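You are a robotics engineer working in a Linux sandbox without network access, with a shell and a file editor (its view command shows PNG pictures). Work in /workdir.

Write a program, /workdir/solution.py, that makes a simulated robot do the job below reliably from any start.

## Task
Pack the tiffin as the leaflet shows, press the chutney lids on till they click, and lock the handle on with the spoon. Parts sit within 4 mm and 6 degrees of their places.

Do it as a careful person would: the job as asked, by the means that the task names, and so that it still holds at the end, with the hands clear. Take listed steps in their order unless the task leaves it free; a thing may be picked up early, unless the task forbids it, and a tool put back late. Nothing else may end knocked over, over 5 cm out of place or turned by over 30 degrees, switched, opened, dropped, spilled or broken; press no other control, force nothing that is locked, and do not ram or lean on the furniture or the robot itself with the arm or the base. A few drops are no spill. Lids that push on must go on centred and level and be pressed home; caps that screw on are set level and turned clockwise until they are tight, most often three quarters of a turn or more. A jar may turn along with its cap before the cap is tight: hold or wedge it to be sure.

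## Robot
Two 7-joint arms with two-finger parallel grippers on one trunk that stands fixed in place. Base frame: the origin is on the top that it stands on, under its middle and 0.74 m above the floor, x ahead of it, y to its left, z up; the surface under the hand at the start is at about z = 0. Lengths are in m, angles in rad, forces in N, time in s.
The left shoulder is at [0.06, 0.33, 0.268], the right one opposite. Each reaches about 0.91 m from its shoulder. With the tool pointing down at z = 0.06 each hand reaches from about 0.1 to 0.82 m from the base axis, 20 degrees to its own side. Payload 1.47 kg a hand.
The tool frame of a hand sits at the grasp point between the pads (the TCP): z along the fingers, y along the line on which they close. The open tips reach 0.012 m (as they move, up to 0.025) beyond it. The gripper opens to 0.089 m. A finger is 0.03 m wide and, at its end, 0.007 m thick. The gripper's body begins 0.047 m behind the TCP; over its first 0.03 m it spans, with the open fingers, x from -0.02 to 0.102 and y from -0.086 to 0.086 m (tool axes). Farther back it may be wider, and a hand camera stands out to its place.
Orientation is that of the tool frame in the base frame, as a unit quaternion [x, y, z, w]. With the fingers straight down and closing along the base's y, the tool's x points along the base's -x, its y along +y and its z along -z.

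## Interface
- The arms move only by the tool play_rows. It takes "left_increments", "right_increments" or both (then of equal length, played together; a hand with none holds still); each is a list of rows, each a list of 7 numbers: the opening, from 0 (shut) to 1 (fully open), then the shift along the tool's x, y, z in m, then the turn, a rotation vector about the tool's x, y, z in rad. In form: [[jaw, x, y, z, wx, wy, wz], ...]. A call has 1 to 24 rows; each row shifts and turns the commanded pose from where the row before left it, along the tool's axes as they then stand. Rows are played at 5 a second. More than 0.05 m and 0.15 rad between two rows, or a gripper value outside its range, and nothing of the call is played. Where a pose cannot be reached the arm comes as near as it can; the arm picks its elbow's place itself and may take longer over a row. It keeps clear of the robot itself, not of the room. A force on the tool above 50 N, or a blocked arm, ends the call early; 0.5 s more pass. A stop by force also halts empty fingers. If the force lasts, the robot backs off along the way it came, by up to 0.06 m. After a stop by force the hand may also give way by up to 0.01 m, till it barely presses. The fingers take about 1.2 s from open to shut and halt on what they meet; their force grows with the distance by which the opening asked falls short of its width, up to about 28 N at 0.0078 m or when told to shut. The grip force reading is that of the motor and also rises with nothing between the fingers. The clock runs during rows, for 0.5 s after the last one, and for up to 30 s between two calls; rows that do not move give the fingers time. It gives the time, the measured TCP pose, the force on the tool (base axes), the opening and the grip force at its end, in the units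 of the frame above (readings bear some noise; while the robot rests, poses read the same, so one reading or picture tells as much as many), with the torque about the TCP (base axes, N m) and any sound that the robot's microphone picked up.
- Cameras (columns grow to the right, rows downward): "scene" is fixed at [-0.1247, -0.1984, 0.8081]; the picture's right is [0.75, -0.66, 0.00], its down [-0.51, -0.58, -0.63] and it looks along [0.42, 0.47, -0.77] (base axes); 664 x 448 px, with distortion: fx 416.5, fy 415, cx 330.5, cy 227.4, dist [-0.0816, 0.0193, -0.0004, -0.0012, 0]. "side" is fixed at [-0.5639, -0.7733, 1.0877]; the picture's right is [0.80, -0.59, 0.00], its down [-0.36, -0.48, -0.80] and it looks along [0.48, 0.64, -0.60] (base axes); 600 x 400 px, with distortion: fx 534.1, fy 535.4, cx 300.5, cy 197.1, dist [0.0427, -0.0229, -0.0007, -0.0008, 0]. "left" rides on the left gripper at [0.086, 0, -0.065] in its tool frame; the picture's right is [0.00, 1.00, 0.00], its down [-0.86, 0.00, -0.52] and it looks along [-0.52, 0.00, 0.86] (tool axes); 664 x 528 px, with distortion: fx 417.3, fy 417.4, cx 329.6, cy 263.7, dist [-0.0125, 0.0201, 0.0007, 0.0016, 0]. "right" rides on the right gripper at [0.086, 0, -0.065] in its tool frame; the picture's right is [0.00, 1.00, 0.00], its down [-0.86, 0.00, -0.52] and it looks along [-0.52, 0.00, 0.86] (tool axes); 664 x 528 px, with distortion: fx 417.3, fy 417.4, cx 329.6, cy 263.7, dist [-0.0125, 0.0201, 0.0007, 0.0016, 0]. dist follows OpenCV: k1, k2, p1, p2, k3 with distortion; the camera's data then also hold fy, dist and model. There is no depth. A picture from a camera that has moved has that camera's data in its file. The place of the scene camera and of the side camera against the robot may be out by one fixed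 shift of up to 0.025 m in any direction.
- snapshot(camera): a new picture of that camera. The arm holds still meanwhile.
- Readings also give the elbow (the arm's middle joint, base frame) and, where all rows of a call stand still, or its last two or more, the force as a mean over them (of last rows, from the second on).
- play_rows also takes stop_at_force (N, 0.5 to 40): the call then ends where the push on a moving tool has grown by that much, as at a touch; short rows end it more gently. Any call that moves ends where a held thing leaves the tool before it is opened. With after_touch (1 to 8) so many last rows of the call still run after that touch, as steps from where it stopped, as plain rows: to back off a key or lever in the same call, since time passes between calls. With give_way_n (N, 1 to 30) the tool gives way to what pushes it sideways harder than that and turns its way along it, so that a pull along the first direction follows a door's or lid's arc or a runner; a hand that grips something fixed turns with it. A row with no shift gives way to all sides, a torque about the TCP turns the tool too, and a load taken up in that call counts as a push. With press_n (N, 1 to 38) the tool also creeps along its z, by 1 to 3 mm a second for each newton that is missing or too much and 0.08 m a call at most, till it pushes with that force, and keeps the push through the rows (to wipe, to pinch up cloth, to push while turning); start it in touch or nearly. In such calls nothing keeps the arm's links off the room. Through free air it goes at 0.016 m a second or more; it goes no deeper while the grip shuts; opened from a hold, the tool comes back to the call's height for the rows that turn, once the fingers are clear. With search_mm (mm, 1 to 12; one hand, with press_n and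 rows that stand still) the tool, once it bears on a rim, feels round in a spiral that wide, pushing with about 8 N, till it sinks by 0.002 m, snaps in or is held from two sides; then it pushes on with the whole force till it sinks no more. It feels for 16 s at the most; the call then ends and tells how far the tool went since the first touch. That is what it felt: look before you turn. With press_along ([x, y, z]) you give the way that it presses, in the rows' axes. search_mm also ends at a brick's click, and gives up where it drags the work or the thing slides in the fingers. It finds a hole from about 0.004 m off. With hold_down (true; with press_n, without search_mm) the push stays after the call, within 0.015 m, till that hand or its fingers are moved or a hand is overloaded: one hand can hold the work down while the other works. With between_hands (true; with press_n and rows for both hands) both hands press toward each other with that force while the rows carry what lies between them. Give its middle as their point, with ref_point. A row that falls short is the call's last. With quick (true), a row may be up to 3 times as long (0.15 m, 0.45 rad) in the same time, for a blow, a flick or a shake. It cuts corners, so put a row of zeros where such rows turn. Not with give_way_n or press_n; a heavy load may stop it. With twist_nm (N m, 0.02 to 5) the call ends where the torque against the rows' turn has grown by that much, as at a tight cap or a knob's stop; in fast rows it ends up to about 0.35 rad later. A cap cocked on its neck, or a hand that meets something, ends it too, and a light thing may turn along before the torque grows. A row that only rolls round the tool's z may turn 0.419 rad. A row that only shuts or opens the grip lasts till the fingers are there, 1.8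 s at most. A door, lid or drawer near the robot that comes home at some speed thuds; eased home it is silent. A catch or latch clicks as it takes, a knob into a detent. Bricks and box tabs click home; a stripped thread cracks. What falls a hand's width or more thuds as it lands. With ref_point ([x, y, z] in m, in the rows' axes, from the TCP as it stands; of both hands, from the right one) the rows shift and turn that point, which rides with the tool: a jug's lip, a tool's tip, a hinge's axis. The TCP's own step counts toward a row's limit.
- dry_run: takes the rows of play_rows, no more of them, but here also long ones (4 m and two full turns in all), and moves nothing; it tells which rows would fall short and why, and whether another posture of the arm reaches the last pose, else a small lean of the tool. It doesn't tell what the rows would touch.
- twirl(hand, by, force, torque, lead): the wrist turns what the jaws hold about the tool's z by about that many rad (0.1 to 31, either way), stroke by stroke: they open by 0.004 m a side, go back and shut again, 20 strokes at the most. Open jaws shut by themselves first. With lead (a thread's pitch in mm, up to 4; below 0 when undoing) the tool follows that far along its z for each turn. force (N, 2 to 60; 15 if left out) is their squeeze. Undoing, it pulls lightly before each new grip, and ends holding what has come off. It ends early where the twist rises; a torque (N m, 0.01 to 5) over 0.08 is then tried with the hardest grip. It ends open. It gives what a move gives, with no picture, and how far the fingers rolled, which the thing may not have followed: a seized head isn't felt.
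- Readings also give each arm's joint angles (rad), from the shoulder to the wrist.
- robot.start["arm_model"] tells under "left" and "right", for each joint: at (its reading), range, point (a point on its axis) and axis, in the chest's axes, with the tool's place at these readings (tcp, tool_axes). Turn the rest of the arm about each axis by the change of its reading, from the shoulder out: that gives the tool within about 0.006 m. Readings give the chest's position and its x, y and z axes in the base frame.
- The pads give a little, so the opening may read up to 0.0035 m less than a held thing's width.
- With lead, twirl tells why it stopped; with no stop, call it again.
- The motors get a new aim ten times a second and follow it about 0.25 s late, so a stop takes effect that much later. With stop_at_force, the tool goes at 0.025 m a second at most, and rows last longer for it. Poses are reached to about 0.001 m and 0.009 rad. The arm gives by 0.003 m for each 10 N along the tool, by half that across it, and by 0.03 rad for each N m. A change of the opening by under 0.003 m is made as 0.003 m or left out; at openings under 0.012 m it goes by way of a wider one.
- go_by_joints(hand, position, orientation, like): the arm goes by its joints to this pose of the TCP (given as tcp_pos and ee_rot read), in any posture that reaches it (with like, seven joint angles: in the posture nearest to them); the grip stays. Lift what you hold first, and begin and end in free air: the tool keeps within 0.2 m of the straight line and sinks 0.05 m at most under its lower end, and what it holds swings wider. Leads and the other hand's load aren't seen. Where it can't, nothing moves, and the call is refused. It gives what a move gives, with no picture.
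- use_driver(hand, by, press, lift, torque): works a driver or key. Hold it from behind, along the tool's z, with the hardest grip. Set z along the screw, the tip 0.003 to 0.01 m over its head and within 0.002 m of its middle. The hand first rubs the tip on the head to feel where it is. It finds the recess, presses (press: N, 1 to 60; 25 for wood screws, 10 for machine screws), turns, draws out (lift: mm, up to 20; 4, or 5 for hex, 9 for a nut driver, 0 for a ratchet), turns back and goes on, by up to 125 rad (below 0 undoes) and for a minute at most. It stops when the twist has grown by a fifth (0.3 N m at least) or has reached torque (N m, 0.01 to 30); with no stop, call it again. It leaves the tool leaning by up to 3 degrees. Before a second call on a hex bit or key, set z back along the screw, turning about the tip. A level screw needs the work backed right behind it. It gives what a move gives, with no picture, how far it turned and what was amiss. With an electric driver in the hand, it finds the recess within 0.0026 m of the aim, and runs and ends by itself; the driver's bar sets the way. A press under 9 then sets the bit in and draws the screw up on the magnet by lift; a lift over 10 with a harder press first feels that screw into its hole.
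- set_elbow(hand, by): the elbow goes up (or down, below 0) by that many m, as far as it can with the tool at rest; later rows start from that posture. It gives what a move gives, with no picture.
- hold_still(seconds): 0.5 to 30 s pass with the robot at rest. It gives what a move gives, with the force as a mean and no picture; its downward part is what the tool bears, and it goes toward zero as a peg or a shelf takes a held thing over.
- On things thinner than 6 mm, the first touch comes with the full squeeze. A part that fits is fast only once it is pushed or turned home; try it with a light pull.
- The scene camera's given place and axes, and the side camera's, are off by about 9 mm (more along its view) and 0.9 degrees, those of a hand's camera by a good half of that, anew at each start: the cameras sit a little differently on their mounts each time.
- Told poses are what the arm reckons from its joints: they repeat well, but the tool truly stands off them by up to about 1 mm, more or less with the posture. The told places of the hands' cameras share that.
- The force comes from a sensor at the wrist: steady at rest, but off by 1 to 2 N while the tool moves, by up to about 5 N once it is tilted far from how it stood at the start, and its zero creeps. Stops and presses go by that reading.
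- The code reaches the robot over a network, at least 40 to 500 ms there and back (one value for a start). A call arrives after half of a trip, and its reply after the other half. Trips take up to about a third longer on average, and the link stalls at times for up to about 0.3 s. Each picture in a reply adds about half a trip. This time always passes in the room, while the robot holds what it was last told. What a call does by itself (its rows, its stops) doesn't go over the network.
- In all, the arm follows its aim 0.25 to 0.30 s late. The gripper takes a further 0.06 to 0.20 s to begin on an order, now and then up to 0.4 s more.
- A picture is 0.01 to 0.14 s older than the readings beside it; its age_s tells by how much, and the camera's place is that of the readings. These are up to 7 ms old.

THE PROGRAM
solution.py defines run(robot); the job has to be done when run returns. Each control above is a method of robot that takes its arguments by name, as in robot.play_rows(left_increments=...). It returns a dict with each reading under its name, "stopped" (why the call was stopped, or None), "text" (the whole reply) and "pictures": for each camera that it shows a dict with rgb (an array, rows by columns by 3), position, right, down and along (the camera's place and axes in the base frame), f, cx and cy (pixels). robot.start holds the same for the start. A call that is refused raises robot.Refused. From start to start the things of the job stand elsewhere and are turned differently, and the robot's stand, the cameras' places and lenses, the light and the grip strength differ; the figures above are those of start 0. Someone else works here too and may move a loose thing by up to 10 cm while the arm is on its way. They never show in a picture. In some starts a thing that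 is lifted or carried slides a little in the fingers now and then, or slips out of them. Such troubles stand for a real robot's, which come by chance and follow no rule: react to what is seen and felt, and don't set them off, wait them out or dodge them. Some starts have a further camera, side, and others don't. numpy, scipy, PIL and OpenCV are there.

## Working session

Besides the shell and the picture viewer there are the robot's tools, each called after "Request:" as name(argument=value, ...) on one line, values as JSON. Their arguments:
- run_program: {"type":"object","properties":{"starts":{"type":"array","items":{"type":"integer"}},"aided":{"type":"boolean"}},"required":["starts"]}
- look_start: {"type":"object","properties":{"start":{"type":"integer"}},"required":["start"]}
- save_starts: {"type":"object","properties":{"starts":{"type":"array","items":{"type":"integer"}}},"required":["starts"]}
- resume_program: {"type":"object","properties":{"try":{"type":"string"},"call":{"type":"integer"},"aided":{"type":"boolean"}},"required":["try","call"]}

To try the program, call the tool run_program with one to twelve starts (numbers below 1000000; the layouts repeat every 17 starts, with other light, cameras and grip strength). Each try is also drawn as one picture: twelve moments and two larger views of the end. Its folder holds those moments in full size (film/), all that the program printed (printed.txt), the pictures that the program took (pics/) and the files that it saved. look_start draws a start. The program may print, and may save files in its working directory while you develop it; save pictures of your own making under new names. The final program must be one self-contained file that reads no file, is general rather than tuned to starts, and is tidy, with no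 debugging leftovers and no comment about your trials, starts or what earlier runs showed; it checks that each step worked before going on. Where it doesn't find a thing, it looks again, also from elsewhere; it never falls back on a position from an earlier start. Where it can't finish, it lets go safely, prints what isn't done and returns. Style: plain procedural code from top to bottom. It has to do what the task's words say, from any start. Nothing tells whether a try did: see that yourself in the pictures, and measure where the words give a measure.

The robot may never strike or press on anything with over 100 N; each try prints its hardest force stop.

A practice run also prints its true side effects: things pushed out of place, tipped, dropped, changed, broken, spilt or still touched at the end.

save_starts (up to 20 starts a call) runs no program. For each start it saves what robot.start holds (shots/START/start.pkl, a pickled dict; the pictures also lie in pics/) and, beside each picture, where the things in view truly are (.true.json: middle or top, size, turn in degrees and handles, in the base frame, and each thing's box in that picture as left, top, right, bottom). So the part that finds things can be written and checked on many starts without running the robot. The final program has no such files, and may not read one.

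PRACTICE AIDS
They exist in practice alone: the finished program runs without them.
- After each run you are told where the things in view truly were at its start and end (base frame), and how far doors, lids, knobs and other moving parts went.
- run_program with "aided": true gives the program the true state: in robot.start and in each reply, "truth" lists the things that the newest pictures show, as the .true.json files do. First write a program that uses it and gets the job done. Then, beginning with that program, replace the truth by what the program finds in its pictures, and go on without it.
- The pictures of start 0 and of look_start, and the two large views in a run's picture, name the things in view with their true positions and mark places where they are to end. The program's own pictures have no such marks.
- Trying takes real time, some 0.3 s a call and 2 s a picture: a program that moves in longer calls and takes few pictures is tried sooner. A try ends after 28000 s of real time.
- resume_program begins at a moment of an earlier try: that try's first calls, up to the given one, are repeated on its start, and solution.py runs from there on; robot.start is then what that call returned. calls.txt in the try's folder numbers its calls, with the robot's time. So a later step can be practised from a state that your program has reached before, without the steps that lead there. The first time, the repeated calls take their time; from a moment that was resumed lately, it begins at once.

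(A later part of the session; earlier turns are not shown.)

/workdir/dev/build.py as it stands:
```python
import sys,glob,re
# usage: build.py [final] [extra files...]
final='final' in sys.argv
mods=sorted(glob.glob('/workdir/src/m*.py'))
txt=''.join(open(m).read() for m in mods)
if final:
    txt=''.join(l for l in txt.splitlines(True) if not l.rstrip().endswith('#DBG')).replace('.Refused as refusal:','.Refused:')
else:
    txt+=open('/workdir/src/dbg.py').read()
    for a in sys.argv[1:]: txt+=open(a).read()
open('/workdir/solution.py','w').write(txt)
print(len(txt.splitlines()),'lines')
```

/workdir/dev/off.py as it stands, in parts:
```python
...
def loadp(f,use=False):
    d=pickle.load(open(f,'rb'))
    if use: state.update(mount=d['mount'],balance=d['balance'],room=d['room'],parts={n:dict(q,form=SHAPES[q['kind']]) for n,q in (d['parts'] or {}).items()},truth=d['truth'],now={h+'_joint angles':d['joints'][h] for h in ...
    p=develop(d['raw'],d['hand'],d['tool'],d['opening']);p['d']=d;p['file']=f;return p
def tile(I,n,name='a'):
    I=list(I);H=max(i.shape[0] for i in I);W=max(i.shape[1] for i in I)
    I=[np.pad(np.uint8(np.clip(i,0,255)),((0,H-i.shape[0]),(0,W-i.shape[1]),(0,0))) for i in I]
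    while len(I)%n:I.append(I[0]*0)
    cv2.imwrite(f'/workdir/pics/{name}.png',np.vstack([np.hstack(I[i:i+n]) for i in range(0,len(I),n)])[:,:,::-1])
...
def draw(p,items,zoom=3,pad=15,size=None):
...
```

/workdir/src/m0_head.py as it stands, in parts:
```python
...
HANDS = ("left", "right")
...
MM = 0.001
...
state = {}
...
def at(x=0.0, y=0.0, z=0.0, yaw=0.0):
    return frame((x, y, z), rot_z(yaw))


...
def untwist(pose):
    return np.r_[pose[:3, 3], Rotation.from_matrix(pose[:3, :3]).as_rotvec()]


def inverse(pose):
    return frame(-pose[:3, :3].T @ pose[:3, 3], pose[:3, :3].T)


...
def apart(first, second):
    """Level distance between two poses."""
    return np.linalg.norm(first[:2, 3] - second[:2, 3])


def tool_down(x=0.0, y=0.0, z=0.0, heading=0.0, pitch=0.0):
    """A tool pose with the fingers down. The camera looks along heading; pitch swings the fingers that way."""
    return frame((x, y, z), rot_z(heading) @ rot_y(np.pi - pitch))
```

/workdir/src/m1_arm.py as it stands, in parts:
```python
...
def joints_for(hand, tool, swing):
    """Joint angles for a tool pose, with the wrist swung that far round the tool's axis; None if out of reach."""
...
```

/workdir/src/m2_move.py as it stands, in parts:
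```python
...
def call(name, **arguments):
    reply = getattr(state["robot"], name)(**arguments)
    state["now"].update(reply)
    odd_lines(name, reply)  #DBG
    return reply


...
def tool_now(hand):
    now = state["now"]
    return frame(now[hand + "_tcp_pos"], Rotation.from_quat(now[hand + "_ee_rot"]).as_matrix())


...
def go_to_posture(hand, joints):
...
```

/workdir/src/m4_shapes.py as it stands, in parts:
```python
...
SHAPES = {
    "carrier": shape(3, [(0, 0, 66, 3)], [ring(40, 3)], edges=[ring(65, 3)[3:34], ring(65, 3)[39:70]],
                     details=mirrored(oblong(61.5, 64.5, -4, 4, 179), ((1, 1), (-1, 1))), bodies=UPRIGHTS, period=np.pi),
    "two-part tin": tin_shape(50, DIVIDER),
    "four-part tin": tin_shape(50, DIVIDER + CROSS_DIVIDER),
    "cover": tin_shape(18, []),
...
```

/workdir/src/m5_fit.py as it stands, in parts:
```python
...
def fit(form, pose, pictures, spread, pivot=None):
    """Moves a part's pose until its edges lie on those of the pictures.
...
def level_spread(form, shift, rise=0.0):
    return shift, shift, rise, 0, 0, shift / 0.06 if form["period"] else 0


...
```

```bash
cd /workdir && cat > dev/x_aim.py <<'E'
def run(robot):
    state.update(robot=robot,now=dict(robot.start),jaw=dict.fromkeys(HANDS,1.0))
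    state['aim']={h:tool_now(h) for h in HANDS}
    h='right'
    go_to_posture(h,joints_for(h,tool_down(0.36,-0.1,0.35,0.3),0))
    e=lambda:(untwist(inverse(state['aim'][h])@tool_now(h))*1000).round(1)
    print(e())
    for stop in (4,None):
      for step,n in ((2.5,24),(2.5,24),(2.5,24),(0.6,10),(-5,24),(-5,13),(1.2,24),(1.2,24),(-2.5,24),(3,1),(3,1),(3,1),(-3,1),(-3,1),(-3,1)):
        call('play_rows',right_increments=[[1,0,0,step*MM,0,0,0]]*n,**({'stop_at_force':stop} if stop else {}))
        state['aim'][h]=state['aim'][h]@at(z=step*n*MM)
        print(stop,step,n,e(),state['now']['stopped'])
      call('hold_still',seconds=1);print(e())
E
python3 dev/build.py dev/x_aim.py; sed -n '118,140p' runs/012_start23/calls.txt
```

```text
1432 lines
118 208.2 s play_rows
119 211.3 s play_rows
120 212.6 s go_by_joints
121 217.3 s go_by_joints
122 218.2 s play_rows
123 219.4 s hold_still
124 219.6 s snapshot
125 220.6 s play_rows
126 226.2 s play_rows
127 231.7 s play_rows
128 237.2 s play_rows
129 239.9 s play_rows
130 241.6 s play_rows
131 247.1 s play_rows
132 250.4 s play_rows
133 253.2 s go_by_joints
134 254.4 s hold_still
135 254.6 s snapshot
136 259.1 s go_by_joints
137 260.3 s hold_still
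138 260.5 s snapshot
139 262.6 s play_rows
140 266.8 s go_by_joints
```

Request:
run_program(starts=[23], aided=true)

```text
start 23: the program ran to its end; ended at 111 s after 33 calls; force stops 0; side effects: none; picture: runs/013_start23/film.png
truly, at the start (base frame, m): tiffin carrier middle [0.302, 0.028, 0.09], turned -90.0 degrees; two-part tiffin tin middle [0.295, 0.191, 0.025], turned -83.0 degrees; two-part tiffin tin middle [0.221, 0.397, 0.025], turned 75.0 degrees; four-part tiffin tin middle [0.45, 0.295, 0.025], turned -87.0 degrees; shallow tiffin cover middle [0.449, 0.105, 0.009], turned -84.0 degrees; carrying handle middle [0.464, -0.041, 0.025], turned 0.0 degrees; locking spoon middle [0.493, -0.269, 0.019], turned -96.0 degrees; cheela roll middle [0.299, -0.133, 0.015], turned -2.0 degrees; cheela roll middle [0.299, -0.193, 0.015], turned 3.0 degrees; laddu middle [0.268, -0.252, 0.019], turned 90.0 degrees; laddu middle [0.268, -0.314, 0.019], turned 160.0 degrees; laddu middle [0.33, -0.252, 0.019], turned -130.0 degrees; laddu middle [0.33, -0.314, 0.019], turned -60.0 degrees; mint chutney pot middle [0.156, 0.0, 0.014], turned 48.0 degrees; tomato chutney pot middle [0.424, -0.21, 0.014], turned 34.0 degrees; chutney pot lid middle [0.603, -0.352, 0.005], turned 105.0 degrees
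truly, at the end (base frame, m): tiffin carrier middle [0.302, 0.028, 0.09], turned -90.0 degrees; two-part tiffin tin middle [0.295, 0.191, 0.025], turned -83.0 degrees; two-part tiffin tin middle [0.221, 0.397, 0.025], turned 75.0 degrees; four-part tiffin tin middle [0.45, 0.295, 0.025], turned -87.0 degrees; shallow tiffin cover middle [0.449, 0.105, 0.009], turned -84.0 degrees; carrying handle middle [0.464, -0.041, 0.025], turned 0.0 degrees; locking spoon middle [0.493, -0.269, 0.019], turned -96.0 degrees; cheela roll middle [0.299, -0.133, 0.015], turned -2.0 degrees; cheela roll middle [0.299, -0.193, 0.015], turned 3.0 degrees; laddu middle [0.268, -0.252, 0.019], turned 90.0 degrees; laddu middle [0.268, -0.314, 0.019], turned 160.0 degrees; laddu middle [0.33, -0.252, 0.019], turned -130.0 degrees; laddu middle [0.33, -0.314, 0.019], turned -60.0 degrees; mint chutney pot middle [0.156, 0.0, 0.014], turned 48.0 degrees; tomato chutney pot middle [0.424, -0.21, 0.014], turned 34.0 degrees; chutney pot lid middle [0.603, -0.352, 0.005], turned 105.0 degrees
[ 0.1 -0.1  0.2  0.3 -2.   2.9]
4 2.5 24 [-0.2  0.2 -0.3  0.3 -2.   2.9] None
4 2.5 24 [-0.2 -0.1 -0.4  0.3 -2.   2.9] None
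4 2.5 24 [-0.2 -0.2 -0.2  0.3 -2.   2.9] None
4 0.6 10 [ 0.5 -0.6 -0.1  0.3 -2.   2.9] None
4 -5 24 [ 0.2  0.2  0.2  0.6 -4.   2.9] None
4 -5 13 [-0.1 -0.4  0.2  0.3 -2.   2.9] None
4 1.2 24 [ 0.  -0.1  0.1  0.3 -2.   2.9] None
4 1.2 24 [-0.5  0.2  0.2  0.3 -2.   2.9] None
4 -2.5 24 [ 0.2 -0.4  0.1  0.3 -2.   2.9] None
4 3 1 [ 0.  -0.4  0.   0.3 -2.   2.9] None
4 3 1 [ 0.2 -0.4 -0.1  0.3 -2.   2.9] None
4 3 1 [ 0.1 -0.3  0.3  0.3 -2.   2.9] None
4 -3 1 [-0.  -0.2 -0.5  0.6 -4.   2.9] None
4 -3 1 [-0.  -0.6 -0.1  0.6 -4.   2.9] None
4 -3 1 [ 0.2 -0.6 -0.2  0.3 -2.   2.9] None
[ 0.1 -0.6 -0.1  0.3 -2.   2.9]
None 2.5 24 [ 0.5  0.1  0.2  0.3 -2.   2.9] None
None 2.5 24 [-0.3  0.1  0.   0.3 -2.   2.9] None
None 2.5 24 [-0.3  0.3  0.3  0.3 -2.   2.9] None
None 0.6 10 [ 0.3 -0.   0.   0.3 -2.   2.9] None
None -5 24 [ 0.1 -0.5  0.   0.6 -4.   2.9] None
None -5 13 [ 0.4 -0.2  0.3  0.3 -2.   2.9] None
None 1.2 24 [-0.1  0.1  0.4  0.3 -2.   2.9] None
None 1.2 24 [-0.4  0.1  0.   0.3 -2.   2.9] None
None -2.5 24 [ 0.1 -0.2 -0.2  0.6 -4.   2.9] None
None 3 1 [-0.1 -0.4  0.3  0.3 -2.   2.9] None
None 3 1 [-0.2 -0.4  0.3  0.3 -2.   2.9] None
None 3 1 [ 0.1 -0.2  0.6  0.3 -2.   2.9] None
None -3 1 [-0.1 -0.1 -0.7  0.6 -4.   2.9] None
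None -3 1 [ 0.4 -0.3 -0.1  0.3 -2.   2.9] None
None -3 1 [ 0.2 -0.6 -0.7  0.6 -4.   2.9] None
[ 0.1 -0.5 -0.4  0.3 -2.   2.9]
```

```bash
cd /workdir && grep picture runs/012_start23/log.txt | tail -8; python3 - <<'E'
exec(open('dev/off.py').read())
I=[]
for n in (33,34):
    p=loadp(f'runs/012_start23/p{n:03d}.pkl',True);P=state['parts']
    if n==33:pose=p['d']['aim']@inverse(tool_down(0,57.5*MM,53*MM,np.pi));pose=pose if apart(pose,P['carrier']['pose'])<0.02 else p['d']['aim']@inverse(tool_down(0,57.5*MM,53*MM,0))
    else:pose=fit(SHAPES['two-part tin'],P['lower tin']['pose'],[p],level_spread(SHAPES['cover'],0.002,0.001))
    I.append(draw(p,[('two-part tin',pose),('carrier',P['carrier']['pose'])],size=1000))
tile(I,2)
E
```

```text
[148.6]      picture 29 right 
[182.8]      picture 30 right inspect
[188.8]      picture 31 right inspect
[200.9]      picture 32 right pick lower tin
[219.4]      picture 33 right hold lower tin
[254.4]      picture 34 right inspect
[260.3]      picture 35 right inspect
[270.2]      picture 36 right pick first roll
```

View /workdir/pics/a.png

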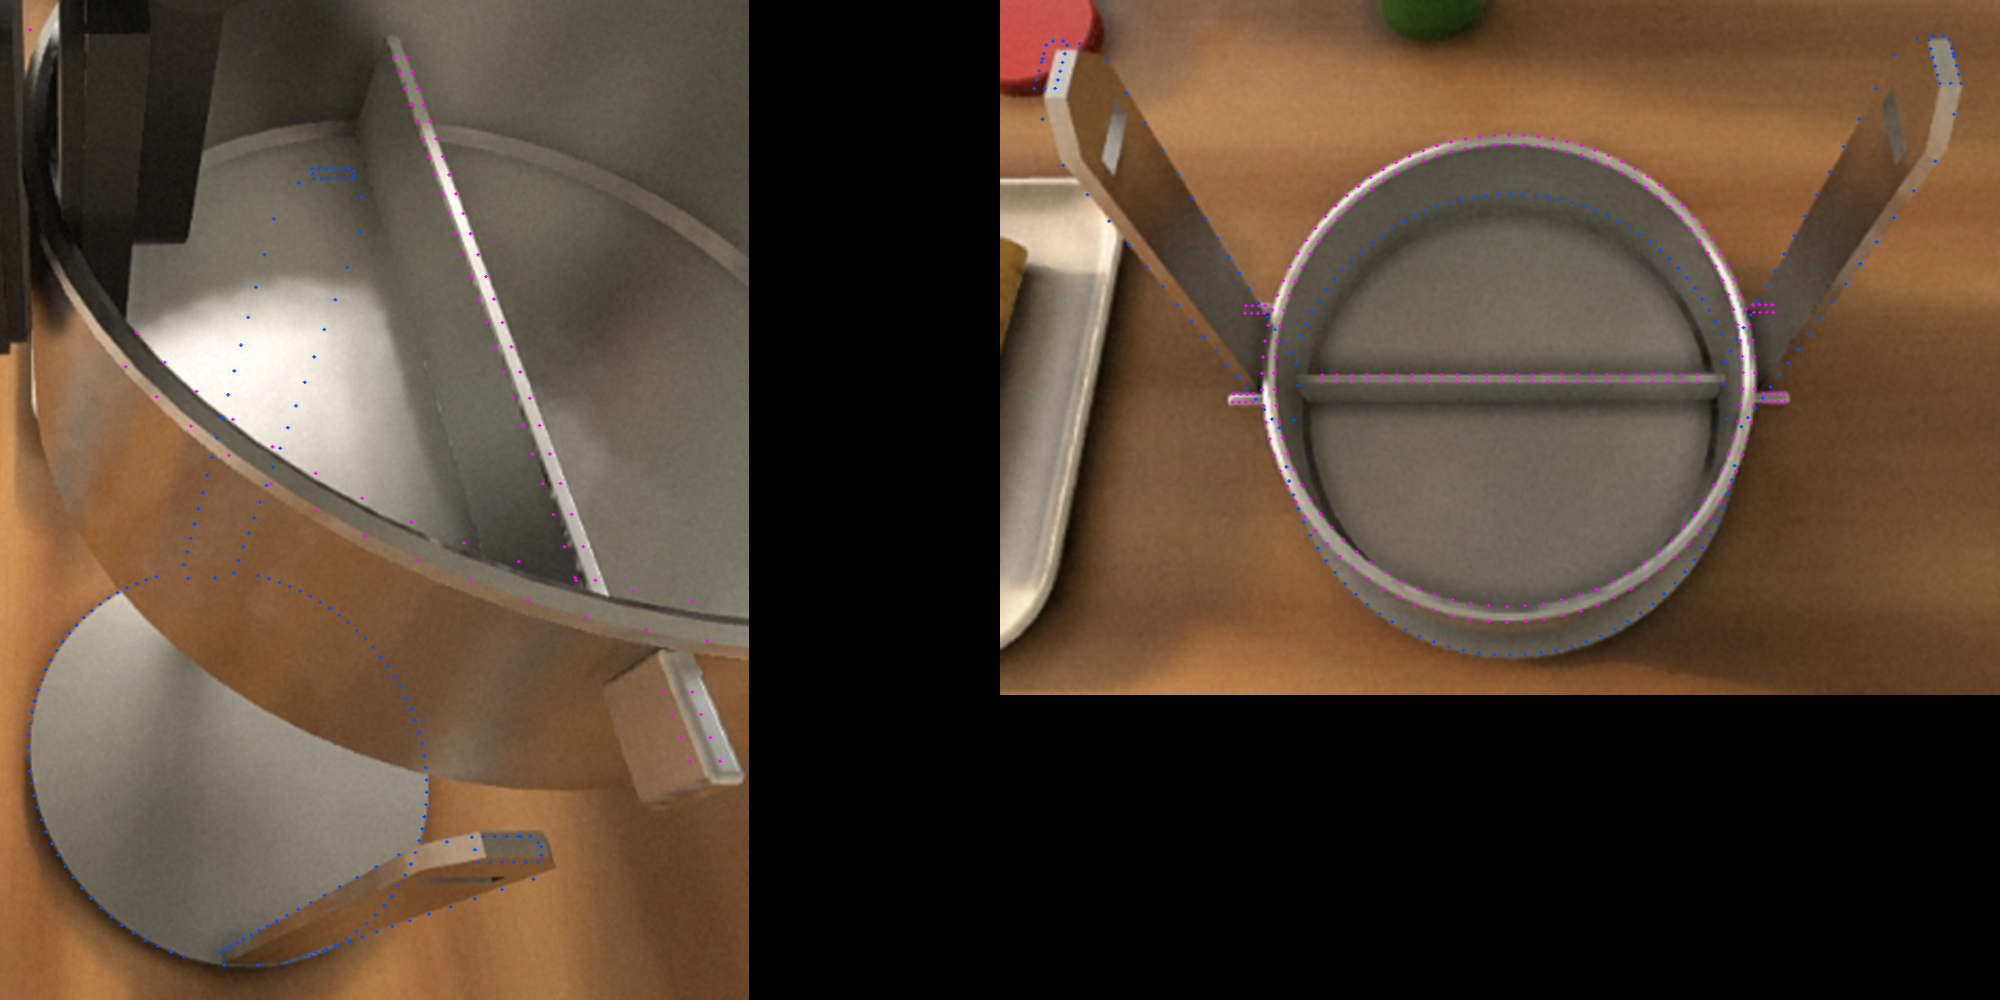

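```bash
cd /workdir && ls -la src dev && wc -l src/*.py && cat src/m0_head.py src/m1_arm.py src/m2_move.py
```

```text
dev:
total 1752
drwxr-xr-x 2 agent agent    4096 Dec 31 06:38 .
drwxr-xr-x 8 agent agent    4096 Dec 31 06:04 ..
-rw-r--r-- 1 agent agent     491 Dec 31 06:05 build.py
-rw-r--r-- 1 agent agent    3161 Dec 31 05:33 calx.py
-rw-r--r-- 1 agent agent     392 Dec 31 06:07 fake.py
-rw-r--r-- 1 agent agent     891 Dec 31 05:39 gridf.py
-rw-r--r-- 1 agent agent    3616 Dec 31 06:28 lay.py
-rw-r--r-- 1 agent agent     402 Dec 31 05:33 mont.py
-rw-r--r-- 1 agent agent    2203 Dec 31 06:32 off.py
-rw-r--r-- 1 agent agent     492 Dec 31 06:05 r_pano.py
-rw-r--r-- 1 agent agent     434 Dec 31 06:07 r_survey.py
-rw-r--r-- 1 agent agent 1709160 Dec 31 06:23 rooms.pkl
-rw-r--r-- 1 agent agent     753 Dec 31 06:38 x_aim.py
-rw-r--r-- 1 agent agent    5913 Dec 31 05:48 x_all.py
-rw-r--r-- 1 agent agent    6588 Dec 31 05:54 x_all2.py
-rw-r--r-- 1 agent agent    1532 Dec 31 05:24 x_base.py
-rw-r--r-- 1 agent agent    2028 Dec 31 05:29 x_kin.py
-rw-r--r-- 1 agent agent    1638 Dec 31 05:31 x_safe.py
-rw-r--r-- 1 agent agent     833 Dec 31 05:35 x_wrap.py

src:
total 96
drwxr-xr-x 2 agent agent  4096 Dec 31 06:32 .
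drwxr-xr-x 8 agent agent  4096 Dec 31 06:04 ..
-rw-r--r-- 1 agent agent  2519 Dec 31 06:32 dbg.py
-rw-r--r-- 1 agent agent  2044 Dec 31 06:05 m0_head.py
-rw-r--r-- 1 agent agent  9404 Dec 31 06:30 m1_arm.py
-rw-r--r-- 1 agent agent  3279 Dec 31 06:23 m2_move.py
-rw-r--r-- 1 agent agent  9284 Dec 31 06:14 m3_pics.py
-rw-r--r-- 1 agent agent  4968 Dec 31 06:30 m4_shapes.py
-rw-r--r-- 1 agent agent 10580 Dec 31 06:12 m5_fit.py
-rw-r--r-- 1 agent agent  3307 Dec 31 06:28 m6_look.py
-rw-r--r-- 1 agent agent  5646 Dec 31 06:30 m7_parts.py
-rw-r--r-- 1 agent agent  8173 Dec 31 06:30 m8_plan.py
-rw-r--r-- 1 agent agent 12103 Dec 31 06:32 m9_act.py
   41 src/dbg.py
   80 src/m0_head.py
  172 src/m1_arm.py
   79 src/m2_move.py
  182 src/m3_pics.py
   86 src/m4_shapes.py
  184 src/m5_fit.py
   73 src/m6_look.py
  114 src/m7_parts.py
  149 src/m8_plan.py
  259 src/m9_act.py
 1419 total
"""Packs the cheela tiffin as its leaflet shows and locks the handle on with the spoon.

Poses are 4 x 4 matrices in the base frame. A part's frame sits in the middle of its
underside. The carrier's x axis runs through its two uprights, toward the spoon's bowl.
"""
import itertools

import cv2
import numpy as np
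from scipy import ndimage
from scipy.optimize import least_squares
from scipy.spatial.transform import Rotation

HANDS = ("left", "right")
OTHER = {"left": "right", "right": "left"}
FULL_OPEN = 0.0888
MM = 0.001
DEG = np.pi / 180
state = {}


# ---------------------------------------------------------------- poses

def rot_y(angle):
    c, s = np.cos(angle), np.sin(angle)
    return np.array([[c, 0, s], [0, 1, 0], [-s, 0, c]])


def rot_z(angle):
    c, s = np.cos(angle), np.sin(angle)
    return np.array([[c, -s, 0], [s, c, 0], [0, 0, 1]])


def frame(position, axes):
    result = np.eye(4)
    result[:3, :3], result[:3, 3] = axes, position
    return result


def at(x=0.0, y=0.0, z=0.0, yaw=0.0):
    return frame((x, y, z), rot_z(yaw))


def twist(six):
    """The pose given by a shift and a rotation vector."""
    return frame(six[:3], Rotation.from_rotvec(six[3:]).as_matrix())


def untwist(pose):
    return np.r_[pose[:3, 3], Rotation.from_matrix(pose[:3, :3]).as_rotvec()]


def inverse(pose):
    return frame(-pose[:3, :3].T @ pose[:3, 3], pose[:3, :3].T)


def moved(pose, points):
    return np.asarray(points) @ pose[:3, :3].T + pose[:3, 3]


def raised(pose, height):
    return at(z=height) @ pose


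def yaw_of(pose):
    return np.arctan2(pose[1, 0], pose[0, 0])


def tilt_of(pose):
    return np.arccos(np.clip(pose[2, 2], -1, 1))


def apart(first, second):
    """Level distance between two poses."""
    return np.linalg.norm(first[:2, 3] - second[:2, 3])


def tool_down(x=0.0, y=0.0, z=0.0, heading=0.0, pitch=0.0):
    """A tool pose with the fingers down. The camera looks along heading; pitch swings the fingers that way."""
    return frame((x, y, z), rot_z(heading) @ rot_y(np.pi - pitch))


# ---------------------------------------------------------------- the arms and the room around them

SHOULDER = {"left": np.array([0.06, 0.33, 0.268]), "right": np.array([0.06, -0.33, 0.268])}
SENSE = {"left": -1, "right": 1}
LINKS = np.array([(0, 0, 0), (0, 0, 0), (0, 0, 0), (0.0525, 0, 0.293), (-0.0775, 0, 0.3425), (0, 0, 0),
                  (-0.076, 0, 0.097)])
FLANGE = at(z=0.1498, yaw=np.pi)
LOWEST = np.array([-2.45, -1.75, -2.9, 0.6, -2.92, -1.5, -2.92])
HIGHEST = np.array([2.45, 1.75, 2.9, 3.08, 2.92, 2.9, 2.92])
# The swings of the wrist round the tool's axis: as it usually stands, and turned over one way or the other,
# which brings the hand close to its own shoulder.
WRISTS = ((0.0, 0.2, -0.2, 0.4, -0.4, 0.6, -0.6, 0.85, -0.85), (2.7, 2.5, 2.3), (-2.7, -2.5, -2.3))
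LENS = np.array([0.086, 0, -0.065])
ARM_BALLS = ((2, (0, 0, 0.15), 0.06), (3, (0, 0, 0), 0.09), (3, (-0.0775, 0, 0.08), 0.08),
             (3, (-0.0775, 0, 0.2), 0.06), (4, (0, 0, 0), 0.075), (6, (0, 0, -0.1), 0.052))
FOOT_BALLS = {hand: np.array([(*SHOULDER[hand][:2], z, r) for z, r in
                              ((0, 0.066), (0.05, 0.055), (0.1, 0.055), (0.15, 0.055), (0.2, 0.055), (0.27, 0.07))])
              for hand in HANDS}
POLE_BALLS = np.array([(0, 0, 0.03, 0.055), (0.025, 0, 0.09, 0.048)]
                      + [(-0.01 - 0.13 * t, 0, 0.13 + 0.55 * t, 0.04) for t in np.linspace(0, 1, 12)])


def joint_frames(hand, joints):
    """The frames of the seven joints and of the tool."""
    result, current = [], frame(SHOULDER[hand], np.eye(3))
    for index, angle in enumerate(joints):
        current = current @ frame(LINKS[index], rot_y(angle) if index % 2 else rot_z(SENSE[hand] * angle))
        result.append(current)
    return result + [current @ FLANGE]


def joints_for(hand, tool, swing):
    """Joint angles for a tool pose, with the wrist swung that far round the tool's axis; None if out of reach."""
    flange = tool @ inverse(FLANGE)
    shoulder = moved(inverse(flange), SHOULDER[hand])
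    roll = (np.pi - np.arctan2(shoulder[1], shoulder[0]) + swing) % (2 * np.pi) - np.pi
    wrist = flange[:3, :3] @ rot_z(-roll)
    span = wrist.T @ (flange[:3, 3] - SHOULDER[hand]) - LINKS[6]
    upper, fore = np.linalg.norm(LINKS[3:5], axis=1)
    bend = (span @ span - upper ** 2 - fore ** 2) / (2 * upper * fore)
    if abs(bend) > 1:
        return None
    elbow = np.arccos(bend) + np.arcsin(LINKS[3, 0] / upper) - np.arcsin(LINKS[4, 0] / fore)
    across, _, along = rot_y(-elbow) @ LINKS[3] + LINKS[4]
    if abs(span[1]) > 0.97 * abs(across):
        return None
    turn = np.arcsin(-span[1] / across)
    if abs(swing) > 2:
        turn = np.copysign(np.pi, turn) - turn
    nod = np.arctan2(across * np.cos(turn), along) - np.arctan2(span[0], span[2])
    nod = (nod + 2) % (2 * np.pi) - 2
    axes = wrist @ rot_y(-nod) @ rot_z(-turn) @ rot_y(-elbow)
    spin = np.arctan(-axes[2, 1] / axes[2, 0]) if np.hypot(*axes[2, :2]) > 0.02 else 0.0
    axes = axes @ rot_z(-spin)
    joints = np.array([np.arctan2(-axes[0, 1], axes[1, 1]), np.arctan2(-axes[2, 0], axes[2, 2]),
                       spin, elbow, turn, nod, roll])
    joints[::2] *= SENSE[hand]
    return joints if np.all(joints > LOWEST) and np.all(joints < HIGHEST) else None


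def wrist_of(hand, joints):
    turn = SENSE[hand] * joints[4]
    return WRISTS[0 if abs(turn) < np.pi / 2 else 1 if turn < 0 else 2]


def tip_reach(opening):
    """How far the fingertips stand beyond the TCP."""
    return np.sqrt(0.055 ** 2 - (opening / 2 - 0.0089) ** 2) - 0.030


def hand_balls(opening):
    """Balls (x, y, z, radius) that cover the gripper and its camera, in the tool frame."""
    half, tip = opening / 2, tip_reach(opening)
    finger = np.array([(0.009, half + 0.003, tip - 0.006, 0.006), (-0.009, half + 0.003, tip - 0.006, 0.006),
                       (0, half + 0.004, tip - 0.02, 0.012), (0, half + 0.008, tip - 0.045, 0.013),
                       (0, half + 0.024, -0.036, 0.012), (0, min(half + 0.037, 0.073), -0.054, 0.014),
                       (0, 0.018, -0.082, 0.04)])
    body = [(0, 0, -0.12, 0.045), (0, 0, -0.17, 0.045), (0.089, 0, -0.082, 0.024), (0.055, 0, -0.1, 0.02),
            (-0.04, 0, -0.098, 0.025)]
    return np.vstack([finger, finger * (1, -1, 1, 1), body])


def arm_balls(hand, joints, tool_balls):
    """Balls that cover an arm's links, and those of its tool, in the base frame."""
    frames = joint_frames(hand, joints)
    links = np.array([(*moved(frames[index], place), radius) for index, place, radius in ARM_BALLS])
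    return links, np.c_[moved(frames[7], tool_balls[:, :3]), tool_balls[:, 3]]


def gap_between(first, second):
    distance = np.linalg.norm(first[:, None, :3] - second[None, :, :3], axis=2)
    return (distance - first[:, None, 3] - second[None, :, 3]).min()


def surroundings(hand, ignore=(), other_joints=None):
    """What a hand has to keep clear of: the rest of the robot as balls, and things as posts (x, y, radius, top)."""
    other = OTHER[hand]
    links, tool = arm_balls(other, joints_now(other) if other_joints is None else other_joints, hand_balls(FULL_OPEN))
    rest = np.vstack([links, tool, FOOT_BALLS[other], (*SHOULDER[other], 0.1)]) + (0, 0, 0, 0.008)
    return np.vstack([rest, POLE_BALLS]), posts_of_things(ignore)


def clearance(hand, joints, tool_balls, around):
    """The least gap between an arm in this posture and everything around it."""
    links, tool = arm_balls(hand, joints, tool_balls)
    balls = np.vstack([links, tool])
    x, y, z, radius = balls.T
    room, posts = state["room"], around[1]
    gaps = [room["front"] - x, room["left"] - y, np.maximum(y - room["clutter"], z - 0.19)]
    for foot, low, high in room["leaflets"]:
        gaps.append(np.maximum.reduce([low - y, y - high, z - 0.28, 0.875 * (foot - x) + 0.484 * z]))
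    level = np.hypot(x - posts[:, :1], y - posts[:, 1:2]) - posts[:, 2:3]
    gaps.extend(np.maximum(level, z - posts[:, 3:]))
    return min((np.min(gaps, axis=0) - radius).min(), gap_between(balls, around[0]),
               gap_between(tool, FOOT_BALLS[hand]))


def postures(hand, wrist, tools, tool_balls, around, margin=0.004):
    """Yields (cost, joint angles at the first pose) for every swing of the wrist in which all the poses are clear."""
    for swing in wrist:
        chain, least = [], 1.0
        for tool in tools:
            joints = joints_for(hand, tool, swing)
            if joints is None or (chain and abs(joints[6] - chain[-1][6]) > 1.5):
                break
            least = min(least, clearance(hand, joints, tool_balls, around))
            if least < margin:
                break
            chain.append(joints)
        else:
            yield abs(swing - wrist[0]) + 0.01 / (least - margin + 0.004), chain[0]
            if least > 0.025:
                return


def best_posture(hand, wrist, tool, tool_balls, around, margin=0.004):
    found = postures(hand, wrist, [tool], tool_balls, around, margin)
    return min(found, key=lambda posture: posture[0], default=(0, None))[1]


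def stretch_is_clear(hand, start, end, tool_balls, around):
    """Whether the arm can go by its joints between two postures, steadily and no closer to things than at the ends."""
    first, middle, last = (joint_frames(hand, joints)[7] for joints in (start, (start + end) / 2, end))
    bulge = middle - (first + last) / 2
    if wrist_of(hand, start) == wrist_of(hand, end) and max(np.linalg.norm(bulge[:3, 2:], axis=0)) > 0.15:
        return False
    needed = min(0.012, *(clearance(hand, joints, tool_balls, around) - 0.002 for joints in (start, end)))
    count = int(np.abs(end - start) @ (0.5, 0.5, 0.3, 0.4, 0.2, 0.2, 0.12) / 0.02) + 2
    steps = sorted(np.linspace(0, 1, count + 1)[1:-1], key=lambda step: abs(step - 0.5))
    return all(clearance(hand, start + (end - start) * step, tool_balls, around) > needed for step in steps)


def routes(hand, goal, tool_balls, around):
    """Yields lists of postures that lead clear of everything from where the arm is to the goal."""
    start = joints_now(hand)
    ends = [(wrist_of(hand, joints), joint_frames(hand, joints)[7]) for joints in (start, goal)]
    over = {height: [[(wrist, raised(tool, height - tool[2, 3]))] * int(tool[2, 3] < height - 0.01) for wrist, tool in ends]
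            for height in (0.14, 0.2, 0.25, 0.3, 0.35, 0.42)}
    ways = [[]] + [way for first, last in over.values() for way in (first, last, first and last and first + last) if way]
    for height, distance, bearing in itertools.product((0.25, 0.3, 0.35), (0.33, 0.42, 0.25), (0, 0.5, -0.5, 0.9, -0.9)):
        x, y = SHOULDER[hand][:2] + distance * np.array([np.cos(bearing), np.sin(bearing)])
        heading = bearing + np.pi - SENSE[hand] * (start[6] + goal[6]) / 2
        middle = [(wrist, tool_down(x, y, height, heading + wrist[0])) for wrist in dict(ends)]
        ways.append(over[height][0] + middle + over[height][1])
    for way in ways:
        chain = [start] + [best_posture(hand, wrist, tool, tool_balls, around) for wrist, tool in way] + [goal]
        if all(joints is not None for joints in chain) and \
                all(stretch_is_clear(hand, a, b, tool_balls, around) for a, b in zip(chain, chain[1:])):
            yield [joints for a, b in zip(chain, chain[1:])
                   for joints in np.linspace(a, b, 2 if wrist_of(hand, a) == wrist_of(hand, b) else 4)[1:]]


# ---------------------------------------------------------------- moving

def call(name, **arguments):
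    reply = getattr(state["robot"], name)(**arguments)
    state["now"].update(reply)
    odd_lines(name, reply)  #DBG
    return reply


def joints_now(hand):
    return np.array(state["now"][hand + "_joint angles"], float)


def tool_now(hand):
    now = state["now"]
    return frame(now[hand + "_tcp_pos"], Rotation.from_quat(now[hand + "_ee_rot"]).as_matrix())


def opening_now(hand):
    return float(state["now"][hand + "_grip_width"])


def force_now(hand):
    return np.array(state["now"][hand + "_ft_force"], float)


def set_jaw(hand, opening):
    state["jaw"][hand] = opening / FULL_OPEN
    call("play_rows", **{hand + "_increments": [[state["jaw"][hand], 0, 0, 0, 0, 0, 0]] * 3})


def glide(hand, goal, step=5 * MM, stop=8.0):
    """Moves the tool straight to a pose in rows of about that step; False if a push of stop newtons ends it early."""
    start = state["aim"][hand]
    whole = untwist(inverse(start) @ goal)
    count = int(max(np.linalg.norm(whole[:3]) / step, np.linalg.norm(whole[3:]) / 0.04 + 1))
    poses = [start @ twist(whole * share) for share in np.linspace(0, 1, count + 1)]
    rows = [[state["jaw"][hand], *untwist(inverse(a) @ b).tolist()] for a, b in zip(poses, poses[1:])]
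    for first in range(0, count, 24):
        if call("play_rows", stop_at_force=stop, **{hand + "_increments": rows[first:first + 24]})["stopped"]:
            state["aim"][hand] = tool_now(hand)
            note("glide stop", ((tool_now(hand) - goal)[:3, 3] * 1000).round(1), force_now(hand), state["now"]["stopped"])  #DBG
            return False
    state["aim"][hand] = goal
    note("glide", (goal[:3, 3] * 1000).round(1), (untwist(inverse(goal) @ tool_now(hand)) * 1000).round(1), force_now(hand), opening_now(hand), level=2)  #DBG
    return True


def go_to_posture(hand, joints):
    tool = joint_frames(hand, joints)[7]
    try:
        reply = call("go_by_joints", hand=hand, position=tool[:3, 3].tolist(), like=joints.tolist(),
                     orientation=Rotation.from_matrix(tool[:3, :3]).as_quat().tolist())
    except state["robot"].Refused as refusal:
        note("refused", hand, joints, refusal)  #DBG
        return False
    note("go", hand, joints.round(2), np.abs(joints_now(hand) - joints).max().round(3), reply["stopped"], level=0 if reply["stopped"] else 2)  #DBG
    state["aim"][hand] = tool_now(hand) if reply["stopped"] else tool
    return not reply["stopped"]


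def travel(hand, goal, load=None):
    """Takes the arm through free air to a posture. load is (part, its pose in the tool frame)."""
    tool_balls = hand_balls(opening_now(hand))
    if load:
        tool_balls = np.vstack([tool_balls, part_balls(load[0], load[1])])
    for attempt in range(3):
        around = surroundings(hand, ignore=load[:1] if load else ())
        route = next(itertools.islice(routes(hand, goal, tool_balls, around), attempt, None), None)
        if route is None:
            note("no route", hand, joints_now(hand), goal)  #DBG
            return False
        if all(go_to_posture(hand, joints) for joints in route):
            return True
        if load and state["now"]["stopped"]:
            break
    return False
```

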